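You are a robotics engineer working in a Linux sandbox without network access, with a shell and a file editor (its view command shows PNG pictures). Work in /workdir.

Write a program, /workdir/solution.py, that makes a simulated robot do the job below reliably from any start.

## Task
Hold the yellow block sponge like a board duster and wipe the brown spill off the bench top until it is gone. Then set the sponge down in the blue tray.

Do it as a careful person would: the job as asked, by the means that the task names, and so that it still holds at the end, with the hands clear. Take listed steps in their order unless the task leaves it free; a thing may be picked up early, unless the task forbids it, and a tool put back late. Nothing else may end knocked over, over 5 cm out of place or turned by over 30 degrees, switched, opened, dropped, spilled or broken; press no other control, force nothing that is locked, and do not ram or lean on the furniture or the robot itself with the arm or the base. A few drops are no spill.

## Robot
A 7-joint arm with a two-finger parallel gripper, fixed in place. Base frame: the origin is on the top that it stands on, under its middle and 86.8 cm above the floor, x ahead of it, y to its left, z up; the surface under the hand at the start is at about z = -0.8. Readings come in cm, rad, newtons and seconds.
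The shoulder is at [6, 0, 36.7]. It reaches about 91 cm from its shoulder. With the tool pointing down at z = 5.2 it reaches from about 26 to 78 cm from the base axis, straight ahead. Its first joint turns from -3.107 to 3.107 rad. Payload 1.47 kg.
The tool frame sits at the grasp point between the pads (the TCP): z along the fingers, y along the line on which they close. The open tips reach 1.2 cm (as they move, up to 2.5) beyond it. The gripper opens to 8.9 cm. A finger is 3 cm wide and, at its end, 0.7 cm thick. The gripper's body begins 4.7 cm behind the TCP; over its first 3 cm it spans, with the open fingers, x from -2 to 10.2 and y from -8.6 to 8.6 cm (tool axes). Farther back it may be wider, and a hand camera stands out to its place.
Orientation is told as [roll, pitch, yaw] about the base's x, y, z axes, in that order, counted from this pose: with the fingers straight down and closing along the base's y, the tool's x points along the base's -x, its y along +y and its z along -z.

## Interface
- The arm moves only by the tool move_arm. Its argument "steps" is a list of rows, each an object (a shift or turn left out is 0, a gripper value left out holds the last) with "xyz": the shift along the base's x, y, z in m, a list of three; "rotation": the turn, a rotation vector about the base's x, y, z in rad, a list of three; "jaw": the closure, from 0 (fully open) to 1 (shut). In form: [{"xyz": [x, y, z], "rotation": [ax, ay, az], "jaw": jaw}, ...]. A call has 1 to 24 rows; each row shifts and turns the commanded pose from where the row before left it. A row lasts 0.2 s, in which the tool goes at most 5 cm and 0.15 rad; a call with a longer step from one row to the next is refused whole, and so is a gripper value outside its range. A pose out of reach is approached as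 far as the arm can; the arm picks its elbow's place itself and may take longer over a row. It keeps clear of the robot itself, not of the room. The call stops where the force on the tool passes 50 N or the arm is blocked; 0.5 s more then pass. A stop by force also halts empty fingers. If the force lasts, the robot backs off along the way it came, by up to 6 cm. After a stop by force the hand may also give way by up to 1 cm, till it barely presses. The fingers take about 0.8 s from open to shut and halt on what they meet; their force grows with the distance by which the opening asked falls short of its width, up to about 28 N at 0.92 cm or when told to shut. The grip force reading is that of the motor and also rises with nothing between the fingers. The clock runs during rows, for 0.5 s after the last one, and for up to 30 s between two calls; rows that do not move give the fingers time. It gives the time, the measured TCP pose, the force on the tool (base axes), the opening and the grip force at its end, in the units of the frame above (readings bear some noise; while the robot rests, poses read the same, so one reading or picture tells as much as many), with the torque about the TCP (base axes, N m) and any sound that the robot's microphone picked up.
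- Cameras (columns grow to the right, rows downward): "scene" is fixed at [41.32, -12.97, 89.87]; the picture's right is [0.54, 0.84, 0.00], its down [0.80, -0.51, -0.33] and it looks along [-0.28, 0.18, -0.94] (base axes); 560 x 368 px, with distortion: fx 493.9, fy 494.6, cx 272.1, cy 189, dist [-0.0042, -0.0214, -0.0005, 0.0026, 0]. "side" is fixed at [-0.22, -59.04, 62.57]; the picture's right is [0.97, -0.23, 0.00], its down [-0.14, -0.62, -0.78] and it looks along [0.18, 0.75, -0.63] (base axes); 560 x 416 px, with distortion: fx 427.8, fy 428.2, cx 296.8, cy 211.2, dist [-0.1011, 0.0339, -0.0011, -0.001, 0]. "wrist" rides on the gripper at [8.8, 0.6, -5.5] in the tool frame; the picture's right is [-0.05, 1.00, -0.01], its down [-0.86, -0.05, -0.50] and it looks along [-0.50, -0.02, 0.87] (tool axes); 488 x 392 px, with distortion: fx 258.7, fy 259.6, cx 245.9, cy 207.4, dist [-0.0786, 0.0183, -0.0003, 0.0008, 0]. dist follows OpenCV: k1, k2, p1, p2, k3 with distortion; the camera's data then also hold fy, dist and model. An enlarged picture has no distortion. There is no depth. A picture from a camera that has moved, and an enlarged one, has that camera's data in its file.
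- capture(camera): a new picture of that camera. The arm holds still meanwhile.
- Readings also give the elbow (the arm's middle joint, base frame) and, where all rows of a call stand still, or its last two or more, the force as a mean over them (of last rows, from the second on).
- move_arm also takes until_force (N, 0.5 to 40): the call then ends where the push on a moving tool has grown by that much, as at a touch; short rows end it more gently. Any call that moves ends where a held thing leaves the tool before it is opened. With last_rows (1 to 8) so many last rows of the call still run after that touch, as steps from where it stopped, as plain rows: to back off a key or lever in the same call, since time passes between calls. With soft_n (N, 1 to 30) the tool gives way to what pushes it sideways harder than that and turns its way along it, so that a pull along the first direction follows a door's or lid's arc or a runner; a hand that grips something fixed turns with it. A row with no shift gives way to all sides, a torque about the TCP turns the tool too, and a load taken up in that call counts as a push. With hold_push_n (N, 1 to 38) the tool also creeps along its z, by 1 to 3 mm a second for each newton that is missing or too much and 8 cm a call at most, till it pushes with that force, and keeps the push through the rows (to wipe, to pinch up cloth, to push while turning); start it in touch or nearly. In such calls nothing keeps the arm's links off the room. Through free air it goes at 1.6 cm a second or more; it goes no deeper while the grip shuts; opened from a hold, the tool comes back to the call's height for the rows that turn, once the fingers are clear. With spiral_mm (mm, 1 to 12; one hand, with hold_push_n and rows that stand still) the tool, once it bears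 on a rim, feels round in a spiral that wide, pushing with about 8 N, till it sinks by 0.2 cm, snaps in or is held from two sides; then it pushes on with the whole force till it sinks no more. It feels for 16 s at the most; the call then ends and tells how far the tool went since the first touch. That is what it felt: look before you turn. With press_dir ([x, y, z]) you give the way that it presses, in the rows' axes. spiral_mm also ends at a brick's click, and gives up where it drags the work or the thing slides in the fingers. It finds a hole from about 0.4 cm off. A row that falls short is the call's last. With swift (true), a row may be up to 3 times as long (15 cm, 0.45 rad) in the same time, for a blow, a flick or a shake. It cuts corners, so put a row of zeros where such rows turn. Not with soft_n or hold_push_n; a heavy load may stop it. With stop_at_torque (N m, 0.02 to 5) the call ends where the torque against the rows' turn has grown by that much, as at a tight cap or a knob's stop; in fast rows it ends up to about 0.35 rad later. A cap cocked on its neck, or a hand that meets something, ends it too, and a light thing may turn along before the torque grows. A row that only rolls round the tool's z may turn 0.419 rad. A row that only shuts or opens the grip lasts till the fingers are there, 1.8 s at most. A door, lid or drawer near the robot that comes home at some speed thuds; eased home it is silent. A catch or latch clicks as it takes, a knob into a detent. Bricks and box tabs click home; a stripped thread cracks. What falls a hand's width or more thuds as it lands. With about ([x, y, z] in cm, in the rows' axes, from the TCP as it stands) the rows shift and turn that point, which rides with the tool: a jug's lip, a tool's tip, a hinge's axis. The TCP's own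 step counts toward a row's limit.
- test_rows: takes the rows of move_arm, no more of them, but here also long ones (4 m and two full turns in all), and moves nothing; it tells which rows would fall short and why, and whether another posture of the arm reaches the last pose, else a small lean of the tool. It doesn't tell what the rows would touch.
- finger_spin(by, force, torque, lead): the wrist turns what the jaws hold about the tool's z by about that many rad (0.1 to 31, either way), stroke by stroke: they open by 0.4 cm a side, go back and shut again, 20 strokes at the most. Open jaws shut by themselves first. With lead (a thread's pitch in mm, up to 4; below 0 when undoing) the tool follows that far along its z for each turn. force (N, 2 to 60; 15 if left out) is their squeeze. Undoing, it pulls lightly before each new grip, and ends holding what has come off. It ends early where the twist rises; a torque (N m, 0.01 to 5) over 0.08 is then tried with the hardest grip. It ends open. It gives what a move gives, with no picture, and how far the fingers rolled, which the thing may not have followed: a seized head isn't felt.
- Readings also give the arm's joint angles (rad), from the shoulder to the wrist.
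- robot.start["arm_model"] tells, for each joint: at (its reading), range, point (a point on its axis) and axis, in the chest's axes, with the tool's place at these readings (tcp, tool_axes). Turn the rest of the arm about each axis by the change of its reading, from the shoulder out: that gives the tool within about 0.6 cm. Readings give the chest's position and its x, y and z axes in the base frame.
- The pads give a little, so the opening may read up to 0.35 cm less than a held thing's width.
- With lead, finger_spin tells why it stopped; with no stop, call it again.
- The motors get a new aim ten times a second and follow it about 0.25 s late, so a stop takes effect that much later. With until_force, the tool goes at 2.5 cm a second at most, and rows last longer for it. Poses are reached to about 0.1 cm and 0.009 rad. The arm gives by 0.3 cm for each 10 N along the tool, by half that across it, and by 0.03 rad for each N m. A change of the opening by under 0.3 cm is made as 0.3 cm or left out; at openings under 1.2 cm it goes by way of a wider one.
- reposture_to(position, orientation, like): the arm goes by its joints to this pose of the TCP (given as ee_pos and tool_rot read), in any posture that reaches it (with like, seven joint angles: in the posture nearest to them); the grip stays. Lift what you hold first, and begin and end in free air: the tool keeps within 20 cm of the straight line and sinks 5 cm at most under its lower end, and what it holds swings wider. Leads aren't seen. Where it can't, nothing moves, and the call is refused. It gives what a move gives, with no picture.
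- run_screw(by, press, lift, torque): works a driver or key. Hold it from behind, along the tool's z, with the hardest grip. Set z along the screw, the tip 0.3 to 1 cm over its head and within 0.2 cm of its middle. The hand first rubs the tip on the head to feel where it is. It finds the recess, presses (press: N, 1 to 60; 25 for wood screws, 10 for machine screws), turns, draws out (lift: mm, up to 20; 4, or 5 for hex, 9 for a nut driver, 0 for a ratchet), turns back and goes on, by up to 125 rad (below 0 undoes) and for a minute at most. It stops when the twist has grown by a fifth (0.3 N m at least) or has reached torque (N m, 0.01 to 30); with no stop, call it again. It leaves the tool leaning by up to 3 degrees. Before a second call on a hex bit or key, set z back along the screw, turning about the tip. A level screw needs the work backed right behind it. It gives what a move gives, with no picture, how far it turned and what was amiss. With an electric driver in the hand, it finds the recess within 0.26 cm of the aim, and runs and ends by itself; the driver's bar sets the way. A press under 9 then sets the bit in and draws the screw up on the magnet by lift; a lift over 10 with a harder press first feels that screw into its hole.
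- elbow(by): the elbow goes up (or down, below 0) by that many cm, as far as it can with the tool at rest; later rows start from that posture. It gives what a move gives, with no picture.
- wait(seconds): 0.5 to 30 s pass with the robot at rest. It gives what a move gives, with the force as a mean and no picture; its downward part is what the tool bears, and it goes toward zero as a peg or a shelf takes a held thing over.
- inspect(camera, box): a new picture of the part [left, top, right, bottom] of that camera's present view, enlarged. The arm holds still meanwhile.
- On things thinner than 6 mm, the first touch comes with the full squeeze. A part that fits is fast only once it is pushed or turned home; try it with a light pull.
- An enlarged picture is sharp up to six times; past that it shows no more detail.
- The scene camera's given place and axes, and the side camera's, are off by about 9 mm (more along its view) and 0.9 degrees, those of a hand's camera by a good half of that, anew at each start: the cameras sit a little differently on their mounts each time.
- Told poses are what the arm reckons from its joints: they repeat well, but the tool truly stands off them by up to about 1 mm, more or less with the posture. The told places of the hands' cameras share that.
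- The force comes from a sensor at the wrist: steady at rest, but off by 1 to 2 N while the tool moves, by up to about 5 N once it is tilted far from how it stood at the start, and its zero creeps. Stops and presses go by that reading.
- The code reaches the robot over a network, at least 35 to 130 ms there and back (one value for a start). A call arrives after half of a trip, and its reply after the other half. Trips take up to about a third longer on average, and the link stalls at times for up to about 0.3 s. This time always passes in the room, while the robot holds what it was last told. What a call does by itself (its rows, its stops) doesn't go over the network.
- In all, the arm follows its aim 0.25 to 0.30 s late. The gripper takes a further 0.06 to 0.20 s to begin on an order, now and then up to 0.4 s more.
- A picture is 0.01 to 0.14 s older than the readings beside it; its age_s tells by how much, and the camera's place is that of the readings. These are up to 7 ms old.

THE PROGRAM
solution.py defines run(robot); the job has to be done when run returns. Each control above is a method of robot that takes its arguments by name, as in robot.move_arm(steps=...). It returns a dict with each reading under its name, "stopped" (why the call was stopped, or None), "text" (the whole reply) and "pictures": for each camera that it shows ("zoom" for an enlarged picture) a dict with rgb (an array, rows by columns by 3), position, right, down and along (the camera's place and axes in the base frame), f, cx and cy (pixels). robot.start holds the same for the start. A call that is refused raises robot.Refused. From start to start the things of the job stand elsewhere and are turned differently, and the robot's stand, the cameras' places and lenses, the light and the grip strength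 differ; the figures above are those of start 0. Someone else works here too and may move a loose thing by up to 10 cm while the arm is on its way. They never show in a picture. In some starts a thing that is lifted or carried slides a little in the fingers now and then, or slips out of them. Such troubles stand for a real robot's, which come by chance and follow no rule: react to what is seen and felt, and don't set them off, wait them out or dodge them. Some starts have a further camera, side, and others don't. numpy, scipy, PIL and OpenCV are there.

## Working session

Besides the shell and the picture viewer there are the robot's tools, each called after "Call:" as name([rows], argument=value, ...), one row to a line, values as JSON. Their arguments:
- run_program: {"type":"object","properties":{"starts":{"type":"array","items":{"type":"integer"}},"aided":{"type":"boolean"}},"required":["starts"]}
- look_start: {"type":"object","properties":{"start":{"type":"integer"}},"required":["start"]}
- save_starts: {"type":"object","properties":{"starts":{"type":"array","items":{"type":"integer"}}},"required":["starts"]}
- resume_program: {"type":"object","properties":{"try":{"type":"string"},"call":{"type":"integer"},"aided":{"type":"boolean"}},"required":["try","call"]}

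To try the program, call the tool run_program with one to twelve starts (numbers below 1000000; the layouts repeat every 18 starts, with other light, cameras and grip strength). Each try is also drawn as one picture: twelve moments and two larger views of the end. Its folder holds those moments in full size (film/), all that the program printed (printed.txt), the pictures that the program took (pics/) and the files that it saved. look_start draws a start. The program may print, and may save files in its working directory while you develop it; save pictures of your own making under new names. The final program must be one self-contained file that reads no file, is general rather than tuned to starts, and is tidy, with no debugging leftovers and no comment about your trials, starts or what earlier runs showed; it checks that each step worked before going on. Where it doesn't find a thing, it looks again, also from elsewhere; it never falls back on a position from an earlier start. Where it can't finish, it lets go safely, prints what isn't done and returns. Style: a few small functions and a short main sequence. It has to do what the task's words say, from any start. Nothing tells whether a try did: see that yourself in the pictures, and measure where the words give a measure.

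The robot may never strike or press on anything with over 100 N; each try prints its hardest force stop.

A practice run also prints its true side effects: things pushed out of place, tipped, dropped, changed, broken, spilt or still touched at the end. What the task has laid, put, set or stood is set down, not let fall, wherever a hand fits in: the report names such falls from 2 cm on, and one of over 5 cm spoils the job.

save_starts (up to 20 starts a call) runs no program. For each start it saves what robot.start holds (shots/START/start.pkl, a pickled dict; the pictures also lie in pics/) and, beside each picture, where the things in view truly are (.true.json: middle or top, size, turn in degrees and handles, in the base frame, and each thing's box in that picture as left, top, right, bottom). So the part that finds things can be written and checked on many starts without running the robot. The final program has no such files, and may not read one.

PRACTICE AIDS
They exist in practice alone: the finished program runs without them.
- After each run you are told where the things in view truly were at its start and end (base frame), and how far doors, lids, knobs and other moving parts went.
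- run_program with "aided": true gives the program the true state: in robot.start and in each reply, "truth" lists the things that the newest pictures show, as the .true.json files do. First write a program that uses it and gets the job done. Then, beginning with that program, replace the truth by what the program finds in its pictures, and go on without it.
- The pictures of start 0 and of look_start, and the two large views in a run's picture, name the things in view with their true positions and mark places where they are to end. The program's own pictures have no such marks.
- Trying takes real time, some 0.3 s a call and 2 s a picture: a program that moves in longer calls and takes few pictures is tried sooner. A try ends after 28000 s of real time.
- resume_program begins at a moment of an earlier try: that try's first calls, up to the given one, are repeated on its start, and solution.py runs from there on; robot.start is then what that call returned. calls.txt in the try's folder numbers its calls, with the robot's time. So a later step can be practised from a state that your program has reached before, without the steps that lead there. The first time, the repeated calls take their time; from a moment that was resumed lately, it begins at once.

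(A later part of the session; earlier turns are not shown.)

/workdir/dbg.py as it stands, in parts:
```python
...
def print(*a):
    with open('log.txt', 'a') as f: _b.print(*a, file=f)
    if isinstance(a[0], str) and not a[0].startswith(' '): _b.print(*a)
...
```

Call:
run_program(starts=[1,2,3,4], aided=true)

```text
start 1: the program ran to its end; ended at 135 s after 88 calls; force stops 0; side effects: none; picture: runs/009_start1/film.png
truly, at the start (base frame, cm): cleaning sponge middle [19.9, 24.0, 0.9]; blue strap tray top [60.1, 17.6, -0.2], turned 118.0 degrees; strap tray middle [60.1, 17.6, 1.4], turned 118.0 degrees; suede brush middle [23.1, 3.6, 1.1], turned 66.0 degrees; insole middle [84.0, 15.4, -0.3], turned 133.0 degrees
truly, at the end (base frame, cm): cleaning sponge middle [60.2, 17.6, 1.3]; blue strap tray top [60.1, 17.6, -0.2], turned 118.0 degrees; strap tray middle [60.1, 17.6, 1.4], turned 118.0 degrees; buckle finisher power switch middle [68.2, 41.6, 4.9], turned to -0.0 degrees (shut 0.0, open 90.0); insole middle [84.0, 15.4, -0.3], turned 133.0 degrees; buckle finisher timer dial middle [76.5, 42.5, 4.9], turned to -0.0 degrees (shut 0.0, open 180.0); dull buckle middle [46.8, 48.0, 0.2], turned 138.0 degrees; dull buckle middle [41.5, 45.2, 0.2], turned 100.0 degrees; buckle finisher lid middle [76.9, 57.0, 17.2], turned to -0.0 degrees (shut 0.0, open 100.0)
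truly, parts that move: cleaner spray trigger turns from 0 (shut) to 20 (open) degrees: -0 at the start, -0 to -0 on the way, -0 at the end; buckle finisher power switch turns from 0 (shut) to 90 (open) degrees: -0 at the start, -0 to -0 on the way, -0 at the end; proofer spray trigger turns from 0 (shut) to 20 (open) degrees: -0 at the start, -0 to -0 on the way, -0 at the end; blow station valve button slides from 0 (shut) to 5 (open) mm: -0 at the start, -0 to -0 on the way, -0 at the end; buckle finisher timer dial turns from 0 (shut) to 180 (open) degrees: -0 at the start, -0 to -0 on the way, -0 at the end; buckle finisher lid turns from 0 (shut) to 100 (open) degrees: -0 at the start, -0 to -0 on the way, -0 at the end; buckle finisher start button slides from 0 (shut) to 5 (open) mm: -0 at the start, -0 to -0 on the way, -0 at the end
INJECT drop
Setback: the sponge slipped out of the fingers
Done: the spill is gone. The sponge lies in the tray.

start 2: the program ran to its end; ended at 143 s after 92 calls; force stops 0; side effects: none; picture: runs/009_start2/film.png
truly, at the start (base frame, cm): cleaning sponge middle [0.4, 31.7, 0.9]; blue strap tray top [28.8, 58.4, -0.2], turned 32.0 degrees; cleaner spray trigger middle [-8.2, 55.2, 17.4], turned to -0.0 degrees (shut 0.0, open 20.0); cleaner spray middle [-11.2, 55.9, 10.6], turned 168.0 degrees; proofer spray middle [-30.7, 43.5, 10.6], turned 91.0 degrees; dull buckle middle [-5.1, 67.5, 0.2], turned 142.0 degrees; suede brush middle [12.4, 18.5, 1.1], turned 146.0 degrees; dull buckle tray middle [-8.3, 71.9, 1.4], turned 159.0 degrees; dull buckle middle [-3.0, 73.1, 0.2], turned 179.0 degrees; dull buckle middle [-13.5, 70.7, 0.2], turned 137.0 degrees; strap tray middle [28.8, 58.4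, 1.4], turned 32.0 degrees; dull buckle middle [-11.4, 76.3, 0.2], turned 171.0 degrees; blow station valve button middle [-32.7, 22.8, 5.4], slid to -0.0 (shut 0.0, open 0.5)
truly, at the end (base frame, cm): cleaning sponge middle [29.3, 58.6, 1.3]; blue strap tray top [28.8, 58.5, -0.2], turned 32.0 degrees; strap tray middle [28.8, 58.5, 1.4], turned 32.0 degrees; buckle finisher power switch middle [23.4, 77.7, 4.9], turned to -0.0 degrees (shut 0.0, open 90.0); buckle finisher timer dial middle [29.0, 84.0, 4.9], turned to -0.0 degrees (shut 0.0, open 180.0); insole middle [52.7, 69.7, -0.3], turned 164.0 degrees; cleaner spray trigger middle [-8.2, 55.2, 17.4], turned to -0.0 degrees (shut 0.0, open 20.0); buckle finisher lid middle [19.3, 94.9, 17.2], turned to -0.0 degrees (shut 0.0, open 100.0); buckle finisher start button middle [35.5, 92.7, 3.2], slid to -0.0 (shut 0.0, open 0.5)
truly, parts that move: cleaner spray trigger turns from 0 (shut) to 20 (open) degrees: -0 at the start, -0 to -0 on the way, -0 at the end; blow station valve button slides from 0 (shut) to 5 (open) mm: -0 at the start, -0 to -0 on the way, -0 at the end; buckle finisher power switch turns from 0 (shut) to 90 (open) degrees: -0 at the start, -0 to -0 on the way, -0 at the end; buckle finisher timer dial turns from 0 (shut) to 180 (open) degrees: -0 at the start, -0 to -0 on the way, -0 at the end; buckle finisher lid turns from 0 (shut) to 100 (open) degrees: -0 at the start, -0 to -0 on the way, -0 at the end; buckle finisher start button slides from 0 (shut) to 5 (open) mm: -0 at the start, -0 to -0 on the way, -0 at the end
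INJECT drop
Setback: the sponge slipped out of the fingers
Done: the spill is gone. The sponge lies in the tray.

start 3: the program ran to its end; ended at 155 s after 98 calls; force stops 0; side effects: none; picture: runs/009_start3/film.png
truly, at the start (base frame, cm): cleaning sponge middle [6.8, 30.8, 1.3]; blue strap tray top [39.8, 57.0, 0.2], turned 169.0 degrees; cleaner spray trigger middle [-3.5, 44.8, 17.8], turned to -0.0 degrees (shut 0.0, open 20.0); cleaner spray middle [-6.5, 43.9, 11.0], turned -165.0 degrees; proofer spray trigger middle [-25.7, 34.1, 17.8], turned to -0.0 degrees (shut 0.0, open 20.0); proofer spray middle [-27.3, 36.8, 11.0], turned 120.0 degrees; dull buckle middle [3.5, 66.3, 0.6], turned 80.0 degrees; dull buckle middle [9.4, 67.0, 0.6], turned 117.0 degrees; dull buckle tray middle [5.9, 71.1, 1.8], turned 97.0 degrees; dull buckle middle [2.4, 75.2, 0.6], turned 74.0 degrees; dull buckle middle [8.4, 75.9, 0.6], turned 108.0 degrees; blow station valve button middle [-26.2, 21.7, 5.8], slid to -0.0 (shut 0.0, open 0.5)
truly, at the end (base frame, cm): cleaning sponge middle [39.6, 57.1, 1.7]; blue strap tray top [39.8, 56.9, 0.2], turned 169.0 degrees; strap tray middle [39.8, 56.9, 1.8], turned 169.0 degrees; buckle finisher power switch middle [29.7, 76.9, 5.3], turned to -0.0 degrees (shut 0.0, open 90.0); buckle finisher timer dial middle [35.2, 83.2, 5.3], turned to -0.0 degrees (shut 0.0, open 180.0); insole middle [60.6, 70.7, 0.1], turned 122.0 degrees; buckle finisher lid middle [25.4, 94.0, 17.6], turned to -0.0 degrees (shut 0.0, open 100.0); dull buckle middle [9.4, 67.0, 0.6], turned 117.0 degrees; buckle finisher start button middle [41.6, 91.9, 3.6], slid to -0.0 (shut 0.0, open 0.5)
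truly, parts that move: cleaner spray trigger turns from 0 (shut) to 20 (open) degrees: -0 at the start, -0 to -0 on the way, -0 at the end; proofer spray trigger turns from 0 (shut) to 20 (open) degrees: -0 at the start, -0 to -0 on the way, -0 at the end; blow station valve button slides from 0 (shut) to 5 (open) mm: -0 at the start, -0 to -0 on the way, -0 at the end; buckle finisher power switch turns from 0 (shut) to 90 (open) degrees: -0 at the start, -0 to -0 on the way, -0 at the end; buckle finisher timer dial turns from 0 (shut) to 180 (open) degrees: -0 at the start, -0 to -0 on the way, -0 at the end; buckle finisher lid turns from 0 (shut) to 100 (open) degrees: -0 at the start, -0 to -0 on the way, -0 at the end; buckle finisher start button slides from 0 (shut) to 5 (open) mm: -0 at the start, -0 to -0 on the way, -0 at the end
INJECT drop
Setback: the sponge slipped out of the fingers
Done: the spill is gone. The sponge lies in the tray.

start 4: the program ran to its end; ended at 147 s after 93 calls; force stops 0; side effects: none; picture: runs/009_start4/film.png
truly, at the start (base frame, cm): cleaning sponge middle [3.1, 34.6, 1.1]; blue strap tray top [41.0, 58.0, 0.0], turned -95.0 degrees; suede brush middle [16.5, 26.2, 1.3], turned 119.0 degrees; strap tray middle [41.0, 58.0, 1.6], turned -95.0 degrees
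truly, at the end (base frame, cm): cleaning sponge middle [40.6, 58.0, 1.5]; blue strap tray top [41.0, 58.0, 0.0], turned -95.0 degrees; strap tray middle [41.0, 58.0, 1.6], turned -95.0 degrees; insole middle [54.9, 76.2, -0.1], turned 159.0 degrees; buckle finisher power switch middle [23.8, 81.6, 5.1], turned to -0.0 degrees (shut 0.0, open 90.0); buckle finisher timer dial middle [29.0, 88.2, 5.1], turned to -0.0 degrees (shut 0.0, open 180.0)
truly, parts that move: buckle finisher power switch turns from 0 (shut) to 90 (open) degrees: -0 at the start, -0 to -0 on the way, -0 at the end; cleaner spray trigger turns from 0 (shut) to 20 (open) degrees: -0 at the start, -0 to -0 on the way, -0 at the end; proofer spray trigger turns from 0 (shut) to 20 (open) degrees: -0 at the start, -0 to -0 on the way, -0 at the end; blow station valve button slides from 0 (shut) to 5 (open) mm: -0 at the start, -0 to -0 on the way, -0 at the end; buckle finisher timer dial turns from 0 (shut) to 180 (open) degrees: -0 at the start, -0 to -0 on the way, -0 at the end; buckle finisher lid turns from 0 (shut) to 100 (open) degrees: -0 at the start, -0 to -0 on the way, -0 at the end; buckle finisher start button slides from 0 (shut) to 5 (open) mm: -0 at the start, -0 to -0 on the way, -0 at the end
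INJECT drop
Setback: the sponge slipped out of the fingers
Done: the spill is gone. The sponge lies in the tray.
```

```bash
cd /workdir && cat main.py
```

```text
"""Wipe the brown spill off the bench with the yellow sponge, then set the sponge in the blue tray.

Lengths are in cm, in the base frame. The hand points down, so a pose is (x, y, z, heading),
where the heading is the direction from the TCP to the hand camera.
"""
from collections import namedtuple
from itertools import chain, product

import cv2
import numpy as np
from scipy import ndimage, optimize
from scipy.spatial.transform import Rotation

SPONGE = (8.8, 5.8, 3.0)
SPONGE_ON_EDGE = [(8.8, 3.0, 5.8), (5.8, 3.0, 8.8)]
TRAY = (25.0, 16.0, 4.0)
ARM_AXIS = np.array([6.0, 0.0])

TRAVEL_Z = 29.0      # TCP height at which hand and sponge pass over the things on the bench
HOVER = 10.0         # TCP over the bench for a last look before going down
GRIP_HEIGHT = 3.1    # TCP over the sponge's underside; the fingertips stay short of it
OPEN_TIPS, SHUT_TIPS = 1.2, 2.5    # reach of the fingertips beyond the TCP
OPEN, RELEASE, SQUEEZE, SHUT = 0.0, 0.2, 0.58, 0.85
PUSH = 5.0           # newtons on the sponge

Box = namedtuple("Box", "x y yaw size floor")


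class Setback(Exception):
    """A step did not work out."""


# ---------------------------------------------------------------- geometry

def wrap(angle):
    return (angle + np.pi) % (2 * np.pi) - np.pi


def axes(heading):
    """Rows: the unit vectors along and across a heading."""
    c, s = np.cos(heading), np.sin(heading)
    return np.array([[c, s], [-s, c]])


def distance(a, b):
    return np.hypot(a[0] - b[0], a[1] - b[1])


def bearing(point):
    return np.arctan2(point[1] - ARM_AXIS[1], point[0] - ARM_AXIS[0])


def polar(radius, angle):
    return ARM_AXIS + radius * axes(angle)[0]


def in_reach(point):
    return 14 < distance(point, ARM_AXIS) < 86 and abs(bearing(point)) < 2.2


def at_height(pose, z):
    return np.array([pose[0], pose[1], z, pose[3]])


def twist(pose):
    """How far the wrist is turned from its middle, where the camera faces away from the arm."""
    return wrap(pose[3] - bearing(pose))


def lean(pose):
    """The outward lean of the fingers that a place at the edge of the reach calls for."""
    return np.clip((distance(pose, ARM_AXIS) - 69) / 22, 0, 0.45)


def orientation(pose):
    tilt = Rotation.from_rotvec([*(-lean(pose) * axes(bearing(pose))[1]), 0])
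    return tilt * Rotation.from_euler("z", pose[3] - np.pi)


def beside(box, offsets):
    """The places at these offsets, along and across, from a box's middle."""
    return np.array(offsets) @ axes(box.yaw) + box[:2]


def corners(box):
    offsets = np.array(list(product((-0.5, 0.5), (-0.5, 0.5), (0, 1)))) * box.size
    return np.c_[beside(box, offsets[:, :2]), box.floor + offsets[:, 2]]


def ring(centre, radius, z):
    return np.array([(*(centre[:2] + radius * axes(angle)[0]), z) for angle in np.arange(0, 2 * np.pi, 0.1)])


def hand_outline(pose):
    """Points on the camera and the knuckles as the hand comes straight down to a pose."""
    rim = [*product((-7, 7, 11), (-2.5, 0, 2.5)), *product((-2, 0, 2), (-9, -7, 7, 9))]
    rim = np.array(rim) @ axes(pose[3]) + pose[:2]
    return np.array([(*xy, pose[2] + up) for xy in rim for up in (4, 7, 10, 13, 16)])


# ---------------------------------------------------------------- seeing

def tones(rgb):
    """Redness, yellowness and lightness as log ratios to those of the bare bench."""
    r, g, b = np.log(cv2.GaussianBlur(rgb.astype(np.float32), (0, 0), 0.8) + 8).transpose(2, 0, 1)
    layers = np.array([r - g, g - b, g])
    plain = (g > np.percentile(g, 90) - 0.7) & (abs(g - b - 0.12) < 0.28)
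    bench = np.median(layers[:, plain], axis=1) if plain.mean() > 0.03 else [0.05, 0.12, np.median(g)]
    return layers - np.reshape(bench, (3, 1, 1))


class View:
    """A picture with its camera's geometry and its pixels sorted by colour."""

    def __init__(self, picture):
        self.position = np.array(picture["position"], float)
        self.axes = np.array([picture[key] for key in ("right", "down", "along")], float)
        self.lens = np.array([[picture["f"], 0, picture["cx"]],
                              [0, picture.get("fy", picture["f"]), picture["cy"]], [0, 0, 1]])
        self.dist = np.array(picture.get("dist", np.zeros(5)), float)
        red, yellow, light = tones(picture["rgb"])
        self.shape = light.shape
        self.mask = {
            "yellow": (yellow > 0.3) & (red > -0.13) & (red < 0.3 * yellow) & (light > -0.6),
            "brown": (red > 0.12) & (yellow > 0.1) & (red + yellow > 0.38) & (light < -0.25),
            "warm": red + yellow > 0.25,
            "blue": (red < -0.12) & (yellow < -0.25),
            "bench": (abs(red) < 0.09) & (abs(red + yellow) < 0.15) & (light > -0.8),
            "black": (light < -0.8) & (abs(red + yellow) < 0.38),
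            "hand": np.zeros(self.shape, bool),
        }

    def pixels(self, points):
        """Where points appear; those far outside the field of view are put just off the picture."""
        local = (points - self.position) @ self.axes.T
        rays = local / np.maximum(local[:, 2:], 0.1)
        rays = np.c_[np.clip(rays[:, :2], -1.3, 1.3), np.ones(len(rays))]
        return cv2.projectPoints(rays, np.zeros(3), np.zeros(3), self.lens, self.dist)[0][:, 0]

    def outline(self, blob, z):
        """The convex outline of a blob, cast on the level plane at height z."""
        hull = cv2.convexHull(cv2.findNonZero(blob.astype(np.uint8))).astype(float)
        rays = np.c_[cv2.undistortPoints(hull, self.lens, self.dist)[:, 0], np.ones(len(hull))] @ self.axes
        depth = (z - self.position[2]) / np.minimum(rays[:, 2:], -0.01)
        return (self.position + rays * depth)[:, :2].astype(np.float32)

    def silhouette(self, box):
        hull = cv2.convexHull(np.round(self.pixels(corners(box)) * 16).astype(np.int32))
        return cv2.fillConvexPoly(np.zeros(self.shape, np.uint8), hull, 1, shift=4).view(bool)

    def shows(self, colours, points):
        """For each point, whether it appears on a pixel of one of the colours."""
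        mask = np.any([self.mask[colour] for colour in colours], axis=0) & ~self.mask["hand"]
        return ndimage.map_coordinates(mask, self.pixels(points).T[::-1], order=0)

    def blobs(self, colour, whole):
        """The patches of a colour; with whole, only those that the picture's edge does not cut."""
        mask = ndimage.binary_closing(self.mask[colour], iterations=2) | self.mask[colour]
        labels, _ = ndimage.label(mask & ~self.mask["hand"], np.ones((3, 3)))
        cut = np.r_[labels[0], labels[-1], labels[:, 0], labels[:, -1]] if whole else []
        return [labels == i for i in np.flatnonzero(np.bincount(labels.ravel()) > 60) if i and i not in cut]


def seen_as(views, colours, points):
    return np.any([view.shows(colours, points) for view in views], axis=0)


def crowding(views, pose, low_colour):
    """The share of the hand's way down to a pose that no view shows to be free air."""
    return 1 - seen_as(views, ["bench", low_colour], hand_outline(pose)).mean()


def match(views, masks, box):
    """How well a box's silhouette fits the masks, from 0 to 1; black robot parts may hide some of it."""
    both = either = 0
    for view, mask in zip(views, masks):
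        drawn, mask = view.silhouette(box) & ~view.mask["hand"], mask & ~view.mask["hand"]
        both += np.count_nonzero(drawn & mask)
        either += np.count_nonzero(drawn | mask) - 0.6 * np.count_nonzero(drawn & ~mask & view.mask["black"])
    return both / max(either, 1)


def fit_box(views, masks, size, floor, seed):
    """The box of this size near the seed that fits the masks best, as (match, box)."""
    def refine(place):
        simplex = place + np.vstack([np.zeros(3), np.diag([size[0] / 6, size[0] / 6, 0.3])])
        return optimize.minimize(lambda p: -match(views, masks, Box(*p, size, floor)), place, method="Nelder-Mead",
                                 options={"initial_simplex": simplex, "xatol": 0.02, "fatol": 0.002})

    rough = min((refine(np.array([*seed, yaw])) for yaw in (0, 1.05, 2.1)), key=lambda fit: fit.fun)
    best = refine(rough.x)
    return -best.fun, Box(*best.x, size, floor)


def find_box(views, colour, size, floor, whole):
    """The best (match, box) among the patches of this colour that are about as large as the box."""
    patches = []
    for view in views:
        for blob in view.blobs(colour, whole):
            centre, sides, _ = cv2.minAreaRect(view.outline(blob, floor + size[2] / 2))
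            if in_reach(centre) and max(sides) < 1.7 * max(size):
                patches.append((view, blob, centre, np.prod(sides) / np.prod(size[:2])))
    fits = []
    for seed in [centre for _, _, centre, share in patches if share > 0.45]:
        masks = [sum((blob for source, blob, centre, _ in patches
                      if source is view and distance(centre, seed) < 0.7 * size[0]),
                     np.zeros(view.shape, bool)) for view in views]
        fits.append(fit_box(views, masks, size, floor, seed))
    print("  fit", colour, size[2], [np.round([m, *p[:3]], 2).tolist() for m, p in sorted(fits)[::-1][:2]])  # DEBUG
    return max(fits, default=(0, None))


def find_sponge(views, bench):
    """The sponge's box, lying flat unless standing on an edge fits clearly better, or None."""
    best, sponge = find_box(views, "yellow", SPONGE, bench, whole=True)
    for size in SPONGE_ON_EDGE if best < 0.9 else []:
        score, box = find_box(views, "yellow", size, bench, whole=True)
        if score > max(best + 0.03, 0.84):
            best, sponge = score, box
    return sponge if best > 0.72 else None


def find_tray(views, bench):
    score, tray = find_box(views, "blue", TRAY, bench, whole=False)
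    return tray if score > 0.72 else None


def find_spill(views, bench):
    """The circle (x, y, radius) round the compact brown patch amid bare bench, or None."""
    found = []
    for view in views:
        for blob in view.blobs("brown", whole=True):
            outline = view.outline(blob, bench)
            centre, radius = cv2.minEnclosingCircle(outline)
            if in_reach(centre) and 2.5 < radius < 9 and cv2.contourArea(outline) > 1.5 * radius ** 2:
                bare = view.shows(["bench"], ring(centre, radius + 1, bench)).mean()
                found.append((bare, (*centre, radius)))
    print("  spill", np.round([(b, *c) for b, c in found], 1).tolist())  # DEBUG
    bare, circle = max(found, default=(0, None))
    return np.array(circle) if bare > 0.7 else None


def survey(views, spill, bench):
    """The places round the spill that are stained, and those where other things stand."""
    steps = np.arange(-15, 15, 0.25)
    offsets = np.dstack(np.meshgrid(steps, steps, [0]))
    grid, away = offsets + (*spill[:2], bench), np.linalg.norm(offsets, axis=2)
    brown, bare = (seen_as(views, [colour], grid.reshape(-1, 3)).reshape(away.shape) for colour in ("brown", "bench"))
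    puddle = ndimage.binary_dilation(brown, iterations=3) | (away < spill[2] + 1)
    puddle = ndimage.binary_propagation(away < spill[2], mask=puddle)
    taken = ndimage.binary_opening(~bare & ~puddle, iterations=2)
    return grid[brown & puddle, :2], grid[taken, :2]


# ---------------------------------------------------------------- moving

class Arm:
    """The robot, its latest reading and what it has learnt of the bench and its hand camera."""

    def __init__(self, robot):
        self.robot, self.reading = robot, robot.start
        self.fixed_cameras = [name for name in ("scene", "side") if name in robot.start["pictures"]]
        self.bench, self.bench_felt = 0.0, False   # the robot stands on the bench, about level with it
        self.camera_error = np.zeros(2)            # along and across the heading
        self.holding, self.taken_from = False, None

    @property
    def orientation(self):
        return Rotation.from_euler("xyz", self.reading["tool_rot"])

    @property
    def pose(self):
        yaw = 2 * np.arctan2(*self.orientation.as_quat()[2:])
        return np.array([*self.reading["ee_pos"], wrap(yaw + np.pi)])

    def rows(self, poses, step):
        """Rows straight through the poses; the wrist never turns past its end stop."""
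        way = [np.array([*pose[:3], bearing(pose) + twist(pose)]) for pose in (self.pose, *poses)]
        rows, position, turned = [], way[0][:3], self.orientation
        for a, b in zip(way, way[1:]):
            length = np.linalg.norm(b[:3] - a[:3]) + 28 * abs(b[3] - a[3])
            length += distance(a, b) if lean(a) or lean(b) else 0
            for pose in np.linspace(a, b, int(length / step) + 2)[1:]:
                turn = (orientation(pose) * turned.inv()).as_rotvec()
                turn /= max(1, np.linalg.norm(turn) / (0.04 * step))
                rows.append({"xyz": ((pose[:3] - position) / 100).tolist(), "rotation": turn.tolist()})
                position, turned = pose[:3], Rotation.from_rotvec(turn) * turned
        return rows

    def reaches(self, *poses):
        return "would fall short" not in self.robot.test_rows(steps=self.rows(poses, 60))

    def send(self, rows, **options):
        """Run rows and check the hold on the sponge; True if a touch or a block ended them early."""
        for first in range(0, len(rows), 24):
            self.reading = self.robot.move_arm(steps=rows[first:first + 24], **options)
            stopped = self.reading["stopped"]
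            if self.holding and self.reading["gripper_force"] < 2 and not self.jaw(SQUEEZE):
                raise Setback("the sponge slipped out of the fingers")
            if stopped:
                return True
        return False

    def go(self, *poses, step=3.5, **options):
        if self.send(self.rows(poses, step), **options) and np.linalg.norm(self.pose[:3] - poses[-1][:3]) > 1:
            raise Setback(f"the arm did not get through ({self.reading['stopped']})")

    def rise(self):
        if self.pose[2] < TRAVEL_Z - 1:
            self.go(at_height(self.pose, TRAVEL_Z))

    def travel(self, place, heading, z=TRAVEL_Z):
        """Rise, then swing round the arm's axis to a pose above the place."""
        self.rise()
        ends = [(distance(p, ARM_AXIS), bearing(p), p[2], twist(p)) for p in (self.pose, (*place[:2], z, heading))]
        arc = np.linspace(*ends, int(abs(ends[1][1] - ends[0][1]) / 0.4) + 2)[1:]
        self.go(*[(*polar(radius, angle), height, angle + turn) for radius, angle, height, turn in arc])

    def hover(self, pose, height=HOVER):
        self.travel(pose, pose[3])
        self.go(at_height(pose, self.bench + height))

    def feel_down(self, height, step=0.4):
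        """Sink gently to a height over the bench; True if something was touched on the way."""
        return self.send(self.rows([at_height(self.pose, self.bench + height)], step), until_force=2.5)

    def press_down(self):
        """Press the held sponge on what is below; gives how much higher than on the bench that ends."""
        self.feel_down(GRIP_HEIGHT - 0.5)
        self.send([{}] * 6, hold_push_n=PUSH)
        return self.pose[2] - self.bench - GRIP_HEIGHT

    def jaw(self, closure):
        """Set the fingers; True if they then hold something."""
        self.reading = self.robot.move_arm(steps=[{"jaw": closure}, {}, {}])
        self.holding = closure == SQUEEZE and self.reading["gripper_force"] > 1.2
        return self.holding

    def look(self, camera="wrist"):
        view = View(self.robot.capture(camera=camera)["pictures"][camera])
        if camera == "wrist":
            view.position[:2] -= self.camera_error @ axes(self.pose[3])
        return view


def cheapest(arm, options):
    """Of (cost, path) options, the cheapest path that the arm can come down to and follow, or None."""
    for _, path in sorted(options):
        if all(abs(twist(pose)) < 2.6 for pose in path) and arm.reaches(at_height(path[0], arm.pose[2]), *path):
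    return None


# ---------------------------------------------------------------- looking round

def wide_views(arm):
    """Views of the bench from where the arm is, then from one lookout after another."""
    yield from map(arm.look, arm.fixed_cameras)
    for angle, radius in ((0.7, 54), (1.3, 46), (0.1, 46), (-0.6, 50), (0.7, 34)):
        arm.travel(polar(radius, angle), angle, TRAVEL_Z + 11)
        yield from map(arm.look, ["wrist", *arm.fixed_cameras])


def close_views(arm, place):
    """Hand camera views of a place; with the sponge in the way it takes a row of them."""
    angle, radius = bearing(place), distance(place, ARM_AXIS)
    if not arm.holding:
        arm.travel(polar(np.clip(radius + 3, 26, 66), angle), angle)
        return [arm.look()]
    views = []
    for back in (-3, 2.5, 8):
        arm.travel(polar(np.clip(radius, 24, 66), angle) + back * axes(angle)[1], angle - np.pi / 2)
        views.append(arm.look())
    held = np.all([view.mask["warm"] | view.mask["black"] for view in views], axis=0)
    for view in views:
        view.mask["hand"] = ndimage.binary_dilation(ndimage.binary_opening(held, iterations=3), iterations=7)
    return views


def locate(arm, finder, name, guess=None):
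    """A thing as the hand camera sees it from close by, and those views."""
    sightings = (finder([view], arm.bench) for view in wide_views(arm))
    for sighting in chain([guess], sightings):
        if sighting is not None:
            views = close_views(arm, sighting)
            thing = finder(views, arm.bench)
            if thing is not None and distance(thing, sighting) < 14:
                return thing, views
    raise Setback(f"the {name} was not found")


def measure_spill(arm):
    """The spill's circle. Seeing it from two sides also tells how far the hand camera is off."""
    spill, _ = locate(arm, find_spill, "spill")
    headings = bearing(spill) + np.array([1.2, -1.2])
    circles = []
    for heading in headings:
        arm.travel(arm.pose, heading)
        circles.append(find_spill([arm.look()], arm.bench))
    if any(circle is None or distance(circle, spill) > 3 or abs(circle[2] - spill[2]) > 0.5 for circle in circles):
        return spill
    arm.camera_error = (circles[0] - circles[1])[:2] @ np.linalg.inv(axes(headings[0]) - axes(headings[1]))
    centre = circles[0][:2] - arm.camera_error @ axes(headings[0])
    print("  camera", arm.camera_error.round(2), centre.round(1))  # DEBUG
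    return np.array([*centre, max(circle[2] for circle in (spill, *circles))])


# ---------------------------------------------------------------- taking the sponge

def plan_grasp(arm, sponge, views):
    """The most central pose astride a flat sponge that is clear and in reach, or None."""
    if sponge.size != SPONGE:
        return None
    lowest = arm.bench + (GRIP_HEIGHT if arm.bench_felt else 0.3)
    options = []
    for flip, skew, along in product((0, np.pi), (0, -0.2, 0.2), (0, -0.8, 0.8, -2, 2, -3.2, 3.2)):
        pose = (*beside(sponge, (along, 0)), lowest, sponge.yaw + flip + skew)
        cost = abs(along) + 3 * abs(skew) + 0.5 * abs(twist(pose)) + 5 * crowding(views, pose, "yellow")
        options.append((cost, [pose]))
    path = cheapest(arm, options)
    return None if path is None else path[0]


def grip(arm, grasp):
    """Go down astride the sponge, feel for the bench if its height is not known yet, and squeeze."""
    if abs(wrap(grasp[3] - arm.pose[3])) > 0.7:
        arm.hover(grasp)
    arm.go(at_height(grasp, arm.bench + HOVER), at_height(grasp, arm.bench + 7))
    if arm.feel_down(GRIP_HEIGHT):
        return False
    if not arm.bench_felt:
        if not arm.feel_down(-2, step=0.25):
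            raise Setback("the bench was not felt beside the sponge")
        arm.bench, arm.bench_felt = arm.pose[2] - OPEN_TIPS, True
        arm.go(at_height(arm.pose, arm.bench + GRIP_HEIGHT))
    arm.taken_from = arm.pose
    return arm.jaw(SQUEEZE)


def drag_clear(arm, sponge, views):
    """Draw the sponge towards open bench with the fingertips; one that stands on an edge topples flat."""
    flat = sponge.size == SPONGE
    top = sponge.size[2] + SHUT_TIPS
    options = []
    for turn in np.arange(8) * np.pi / 4 if flat else (-np.pi / 2, np.pi / 2):
        way = axes(sponge.yaw + turn)[0]
        bare = seen_as(views, ["bench", "brown"], ring(sponge[:2] + 9 * way, 4, arm.bench)).mean()
        for along in (0, -2.5, 2.5):
            start = beside(sponge, (along, 0))
            path = [(*xy, arm.bench + top - 1, bearing(sponge)) for xy in (start, start + 5.5 * way)]
            options.append((0.1 * abs(along) - bare + crowding(views, path[1], "yellow"), path))
    path = cheapest(arm, options)
    if path is None:
        raise Setback("the sponge is out of reach")
    arm.rise()
    arm.jaw(SHUT)
    arm.hover(path[0], top + 5)
    if arm.feel_down(top - 1.5):
        depth = arm.pose[2] - 0.6
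        arm.go(at_height(path[0], depth), at_height(path[1], depth - (0 if flat else 1)), step=0.6)


def take_sponge(arm):
    """Grip the sponge from above across the middle of its width, so that its broad face points down."""
    arm.rise()
    sponge = find_sponge([arm.look()], arm.bench)
    for _ in range(6):
        arm.rise()
        arm.jaw(OPEN)
        sponge, views = locate(arm, find_sponge, "sponge", sponge)
        grasp = plan_grasp(arm, sponge, views)
        if grasp is not None:
            arm.hover(grasp)
            now = find_sponge([arm.look()], arm.bench)
            if now is None or distance(now, sponge) > 2.5:
                continue
            sponge, grasp = now, plan_grasp(arm, now, views)
        if grasp is None or not grip(arm, grasp):
            drag_clear(arm, sponge, views)
        elif distance(grasp, sponge) > 1:
            arm.go((*polar(distance(grasp, ARM_AXIS) + 3, bearing(grasp)), *arm.pose[2:]), step=1)
            arm.jaw(RELEASE)
        else:
            return
    raise Setback("the sponge could not be gripped by its middle")


# ---------------------------------------------------------------- wiping

def strokes(stain, things, heading, overrun):
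    """Broadside strokes to and fro over the stain, short of other things, and the share they cover."""
    stain, things = stain @ axes(heading).T, things @ axes(heading).T
    low, high = stain.min(axis=0), stain.max(axis=0)
    middle, half = (low + high) / 2, np.array(SPONGE[:2]) / 2
    spread = max((high[0] - low[0]) / 2 - half[0] + 0.8 + 0.6 * overrun, 0.3)
    turns, cover = [], np.zeros(len(stain))
    for lane in middle[0] + np.array([0, spread, -spread]):
        in_lane = things[abs(things[:, 0] - lane) < half[0] + 0.8, 1]
        first = max([low[1] - overrun, *(in_lane[in_lane < middle[1]] + half[1] + 1.5)])
        last = min([high[1] + overrun, *(in_lane[in_lane >= middle[1]] - half[1] - 1.5)])
        if first < last:
            centre = np.clip(middle[1], first, last)
            turns += [(lane, centre), (lane, first), (lane, last), (lane, centre)]
            inset = [half[0] - abs(stain[:, 0] - lane), stain[:, 1] - first + 2.5, last + 2.5 - stain[:, 1]]
            cover = np.maximum(cover, np.clip(np.min(inset, axis=0), 0, 1))
    return [np.array(turn) @ axes(heading) for turn in turns[1:]], cover.mean()


def plan_wipe(arm, stain, things, views):
    """The reachable strokes that cover the stain best."""
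    options = []
    for turn, overrun in product(np.arange(-2.4, 2.5, 0.2), (2.0, 0.0, -1.5)):
        heading = bearing(stain.mean(axis=0)) + turn
        places, cover = strokes(stain, things, heading, overrun)
        path = [(*xy, arm.bench + GRIP_HEIGHT - 0.5, heading) for xy in places]
        if path:
            length = sum(map(distance, path, path[1:]))
            crowded = max(crowding(views, pose, "brown") for pose in path[:2])
            options.append((-40 * cover - 0.05 * length + 0.3 * abs(turn) + 2 * crowded, path))
    path = cheapest(arm, options)
    if path is None:
        raise Setback("there is no clear way to wipe the spill")
    return path


def wipe(arm, path):
    arm.hover(path[0], HOVER - 1)
    excess = arm.press_down()
    print("  excess", excess)  # DEBUG
    if excess > 2:
        raise Setback("the sponge came down on something other than the bench")
    if abs(excess) > 0.65:
        arm.jaw(RELEASE)
        raise Setback("the sponge had slid in the fingers")
    for pose in path[1:]:
        arm.go(at_height(pose, arm.pose[2]), step=1, hold_push_n=PUSH)


def wipe_up(arm, spill):
    """Wipe the whole spill, then whatever is still seen of it; True once no brown is left."""
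    views = close_views(arm, spill)
    stain, things = survey(views, spill, arm.bench)
    print("  stain", len(stain) / 16, "things", len(things) / 16)  # DEBUG
    stain = np.vstack([stain, ring(spill, spill[2] - 0.5, arm.bench)[:, :2]])
    for _ in range(4):
        wipe(arm, plan_wipe(arm, stain, things, views))
        views = close_views(arm, spill)
        stain, things = survey(views, spill, arm.bench)
        print("  stain", len(stain) / 16, "things", len(things) / 16)  # DEBUG
        if len(stain) < 2:
            return True
    return False


# ---------------------------------------------------------------- putting the sponge away

def plan_rest(arm, tray, views):
    """The pose nearest the tray's middle that is clear and in reach."""
    options = []
    for flip, along, across in product((0, np.pi), (0, -2, 2, -3.5, 3.5, -5.5, 5.5), (0, -1.2, 1.2, -2.4, 2.4)):
        pose = (*beside(tray, (along, across)), arm.bench + GRIP_HEIGHT - 0.5, tray.yaw + flip)
        strain = 0.3 * abs(twist(pose)) + 10 * lean(pose)
        options.append((0.2 * abs(along) + abs(across) + strain + 5 * crowding(views, pose, "blue"), [pose]))
    path = cheapest(arm, options)
    if path is None:
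        raise Setback("the tray is out of reach")
    return path[0]


def lies_in_tray(arm):
    """Whether the hand camera sees the sponge with blue all round it."""
    view = arm.look()
    sponge = find_sponge([view], arm.bench)
    if sponge is None:
        return False
    border = corners(sponge._replace(size=np.add(sponge.size, (1.5, 1.5, 0))))
    return view.shows(["blue", "warm", "black"], border).mean() > 0.7


def put_in_tray(arm):
    """Lower the sponge onto the tray's floor, following the tray if it has been moved, and let go."""
    tray = None
    for _ in range(3):
        earlier = tray
        tray, views = locate(arm, find_tray, "tray", tray)
        arm.hover(plan_rest(arm, tray, views))
        view = arm.look()
        view.mask["hand"] = views[0].mask["hand"]
        print("  tray match", match([view], [view.mask["blue"]], tray))  # DEBUG
        in_place = match([view], [view.mask["blue"]], tray) > 0.75 or (earlier and distance(earlier, tray) < 1)
        if in_place and arm.press_down() < 2.5:
            arm.go(at_height(arm.pose, arm.pose[2] + 0.3))
            arm.jaw(RELEASE)
            arm.rise()
            if not lies_in_tray(arm):
                raise Setback("the sponge is not seen in the tray")
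            return
    raise Setback("the sponge could not be lowered into the tray")


def let_go(arm):
    """Set a sponge that is still held down where it was taken from, and lift the hand clear."""
    try:
        if arm.holding:
            arm.hover(arm.taken_from)
            arm.feel_down(GRIP_HEIGHT - 0.5)
            arm.jaw(RELEASE)
        arm.rise()
    except (Setback, arm.robot.Refused) as trouble:
        print("Could not withdraw:", trouble)


def run(robot):
    arm = Arm(robot)
    spill, clean = None, None
    for _ in range(8):
        try:
            if spill is None:
                spill = measure_spill(arm)
            if not arm.holding:
                take_sponge(arm)
            if clean is None:
                clean = wipe_up(arm, spill)
            put_in_tray(arm)
            print("Done: the spill is gone." if clean else "Not done: some brown is still seen.",
                  "The sponge lies in the tray.")
            return
        except (Setback, robot.Refused) as trouble:
            print("Setback:", trouble)
    let_go(arm)
    print("Not done:", "" if clean else "wiping up the spill and", "setting the sponge down in the tray.")
```

```bash
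cd /workdir && cat dbg.py fault.py summ.py show.sh mont.py; ls; ls tries 2>/dev/null | tail -30
```

```text
import pickle as _pk
_run = run
import builtins as _b
def print(*a):
    with open('log.txt', 'a') as f: _b.print(*a, file=f)
    if isinstance(a[0], str) and not a[0].startswith(' '): _b.print(*a)
class _Spy:
    def __init__(s, r):
        s.r, s.start, s.Refused, s.n = r, r.start, r.Refused, 0
    def __getattr__(s, name):
        def f(**k):
            r = getattr(s.r, name)(**k); s.n += 1
            if name == 'capture':
                _pk.dump(r, open(f'c{s.n:03d}_{k["camera"]}.pkl', 'wb'))
                T = {t['name']: t for t in r.get('truth', [])}
                print(s.n, 'cap', k['camera'], T.get('cleaning sponge', {}).get('centre', ''), T.get('cleaning sponge', {}).get('top_z', ''), T.get('blue strap tray', {}).get('top', ''), T.get('blue strap tray', {}).get('yaw', ''))
            elif name == 'test_rows':
                print(s.n, 'test', r['text'][:90])
            else:
                print(s.n, f"t={r['clock']}", r['ee_pos'], round(float(wrap(r['tool_rot'][2] + np.pi)), 2), 'F', r['force'], 'g', r['opening'], r['gripper_force'], *[a[0] for a in k if a != 'steps'], (r['stopped'] or '')[:70], 'e', round(r['elbow'][2]), [l for l in r['text'].splitlines() if 'sound' in l or 'heard' in l] or '')
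            return r
        return f
def run(robot):
    spy = _Spy(robot)
    _run(spy)
    for c in robot.start['pictures']: spy.capture(camera=c)


def _fault(robot, kind):
    """Test harness only: injects one fault."""
    class F(_Spy):
        done = False; moves = 0; wiped = False
        def move_arm(s, **k):
            send = _Spy.__getattr__(s, 'move_arm')
            if k.get('hold_push_n'): s.wiped = True
            if not s.done and s.last['gripper_force'] > 3 and s.last['ee_pos'][2] > 20 and (s.wiped or not kind[0]):
                s.moves += 1
                if s.moves == kind[1]:
                    s.done = True; print('INJECT drop')
                    n = max(1, int(len(k['steps']) * kind[2]))
                    send(steps=k['steps'][:n - 1] + [dict(r, jaw=0.1) for r in k['steps'][n - 1:n + 2]])
                    k = dict(steps=[dict(jaw=SQUEEZE)])
            s.last = send(**k)
            return s.last
    f = F(robot); f.last = robot.start
    return f


def run(robot):
    kind = {52: (0, 1, .5), -2: (1, 4, .55), -8: (1, 5, .5), 24: (0, 2, .5)}[round(robot.start['ee_pos'][0])]
    spy = _fault(robot, kind)
    spy.start = dict(robot.start, pictures={k: v for k, v in robot.start['pictures'].items() if k != 'side'})
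    _run(spy)
    for c in robot.start['pictures']: spy.capture(camera=c)
import sys,glob,re
for d in sorted(sum([glob.glob(f'runs/{a}*') for a in sys.argv[1:]],[])):
    t=open(d+'/log.txt').read()
    g=[float(x) for x in re.findall(r' g [34]\.\d+ ([\d.]+)',t)] or [0]
    print(d[5:],'stain',[round(float(x),1) for x in re.findall(r'stain ([\d.]+)',t)],'tray',[round(float(x),2) for x in re.findall(r'tray match ([\d.]+)',t)],'grip',min(g),max(g),'elbow',min(map(int,re.findall(r' e (\d+)',t))),'cover',re.findall(r'wipe \[\[[-\d.]+, ([\d.]+, [\d.]+)',t),[l for l in t.splitlines() if l[0].isalpha()])
#!/bin/bash
# show.sh dir from to
sed -e 's/np.float64//g' -e 's/stopped in row \([0-9]*\): the force on the tool changed by as much as was aske*/TOUCH/' -e 's/, / /g' runs/$1/log.txt | grep -v ' test ' | awk -v a=${2:-0} -v b=${3:-9999} '{ if ($1 ~ /^[0-9]+$/) n=$1; if (n>=a && n<=b) print }' | cut -c1-190
import sys,cv2,numpy as np,os
out,cols,sc=sys.argv[1],int(sys.argv[2]),float(sys.argv[3]); fs=sys.argv[4:]
W,H=int(490*sc),int(394*sc); ims=[]
for f in fs:
    im=cv2.imread(f); k=min(W/im.shape[1],H/im.shape[0]); im=cv2.resize(im,None,fx=k,fy=k,interpolation=cv2.INTER_AREA)[:H,:W]
    c=np.zeros((H,W,3),np.uint8); c[:im.shape[0],:im.shape[1]]=im
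    p=f.split('/'); cv2.putText(c,(p[1].split('_')[-1][5:]+' ' if len(p)>2 else '')+p[-1][:-4],(3,14),0,.45,(0,0,255),1); ims.append(c)
while len(ims)%cols: ims.append(ims[0]*0)
cv2.imwrite(out,np.vstack([np.hstack(ims[i:i+cols]) for i in range(0,len(ims),cols)]))
col.py
dbg.py
fault.py
lib0.py
main.py
main_v1.py
mont.py
off1.py
off2.py
pics
runs
shots
show.sh
solution.py
spills.json
start0
summ.py
util.py
```

```bash
cd /workdir && ls runs | tail -8; python summ.py 009; grep -h excess runs/009*/log.txt
```

```text
008_start3035
008_start4044
008_start5054
008_start6063
009_start1
009_start2
009_start3
009_start4
009_start1 stain [60.3, 0.0] tray [0.98] grip 0.0 8.6 elbow 47 cover [] ['INJECT drop', 'Setback: the sponge slipped out of the fingers', 'Done: the spill is gone. The sponge lies in the tray.']
009_start2 stain [60.0, 0.0] tray [0.94] grip 0.0 8.9 elbow 43 cover [] ['INJECT drop', 'Setback: the sponge slipped out of the fingers', 'Done: the spill is gone. The sponge lies in the tray.']
009_start3 stain [51.4, 0.0] tray [0.98] grip 0.1 8.7 elbow 45 cover [] ['INJECT drop', 'Setback: the sponge slipped out of the fingers', 'Done: the spill is gone. The sponge lies in the tray.']
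009_start4 stain [11.5, 0.0] tray [0.94] grip 0.0 8.7 elbow 43 cover [] ['INJECT drop', 'Setback: the sponge slipped out of the fingers', 'Done: the spill is gone. The sponge lies in the tray.']
  excess 0.16999999999999993
  excess 0.18000000000000016
  excess 0.26000000000000023
  excess 0.18999999999999995
```

```bash
cd /workdir && cat main.py dbg.py > solution.py; python -c "
for s in (7000,):
    print([ (s+i, (s+i)%18) for i in range(18)])"
```

```text
[(7000, 16), (7001, 17), (7002, 0), (7003, 1), (7004, 2), (7005, 3), (7006, 4), (7007, 5), (7008, 6), (7009, 7), (7010, 8), (7011, 9), (7012, 10), (7013, 11), (7014, 12), (7015, 13), (7016, 14), (7017, 15)]
```

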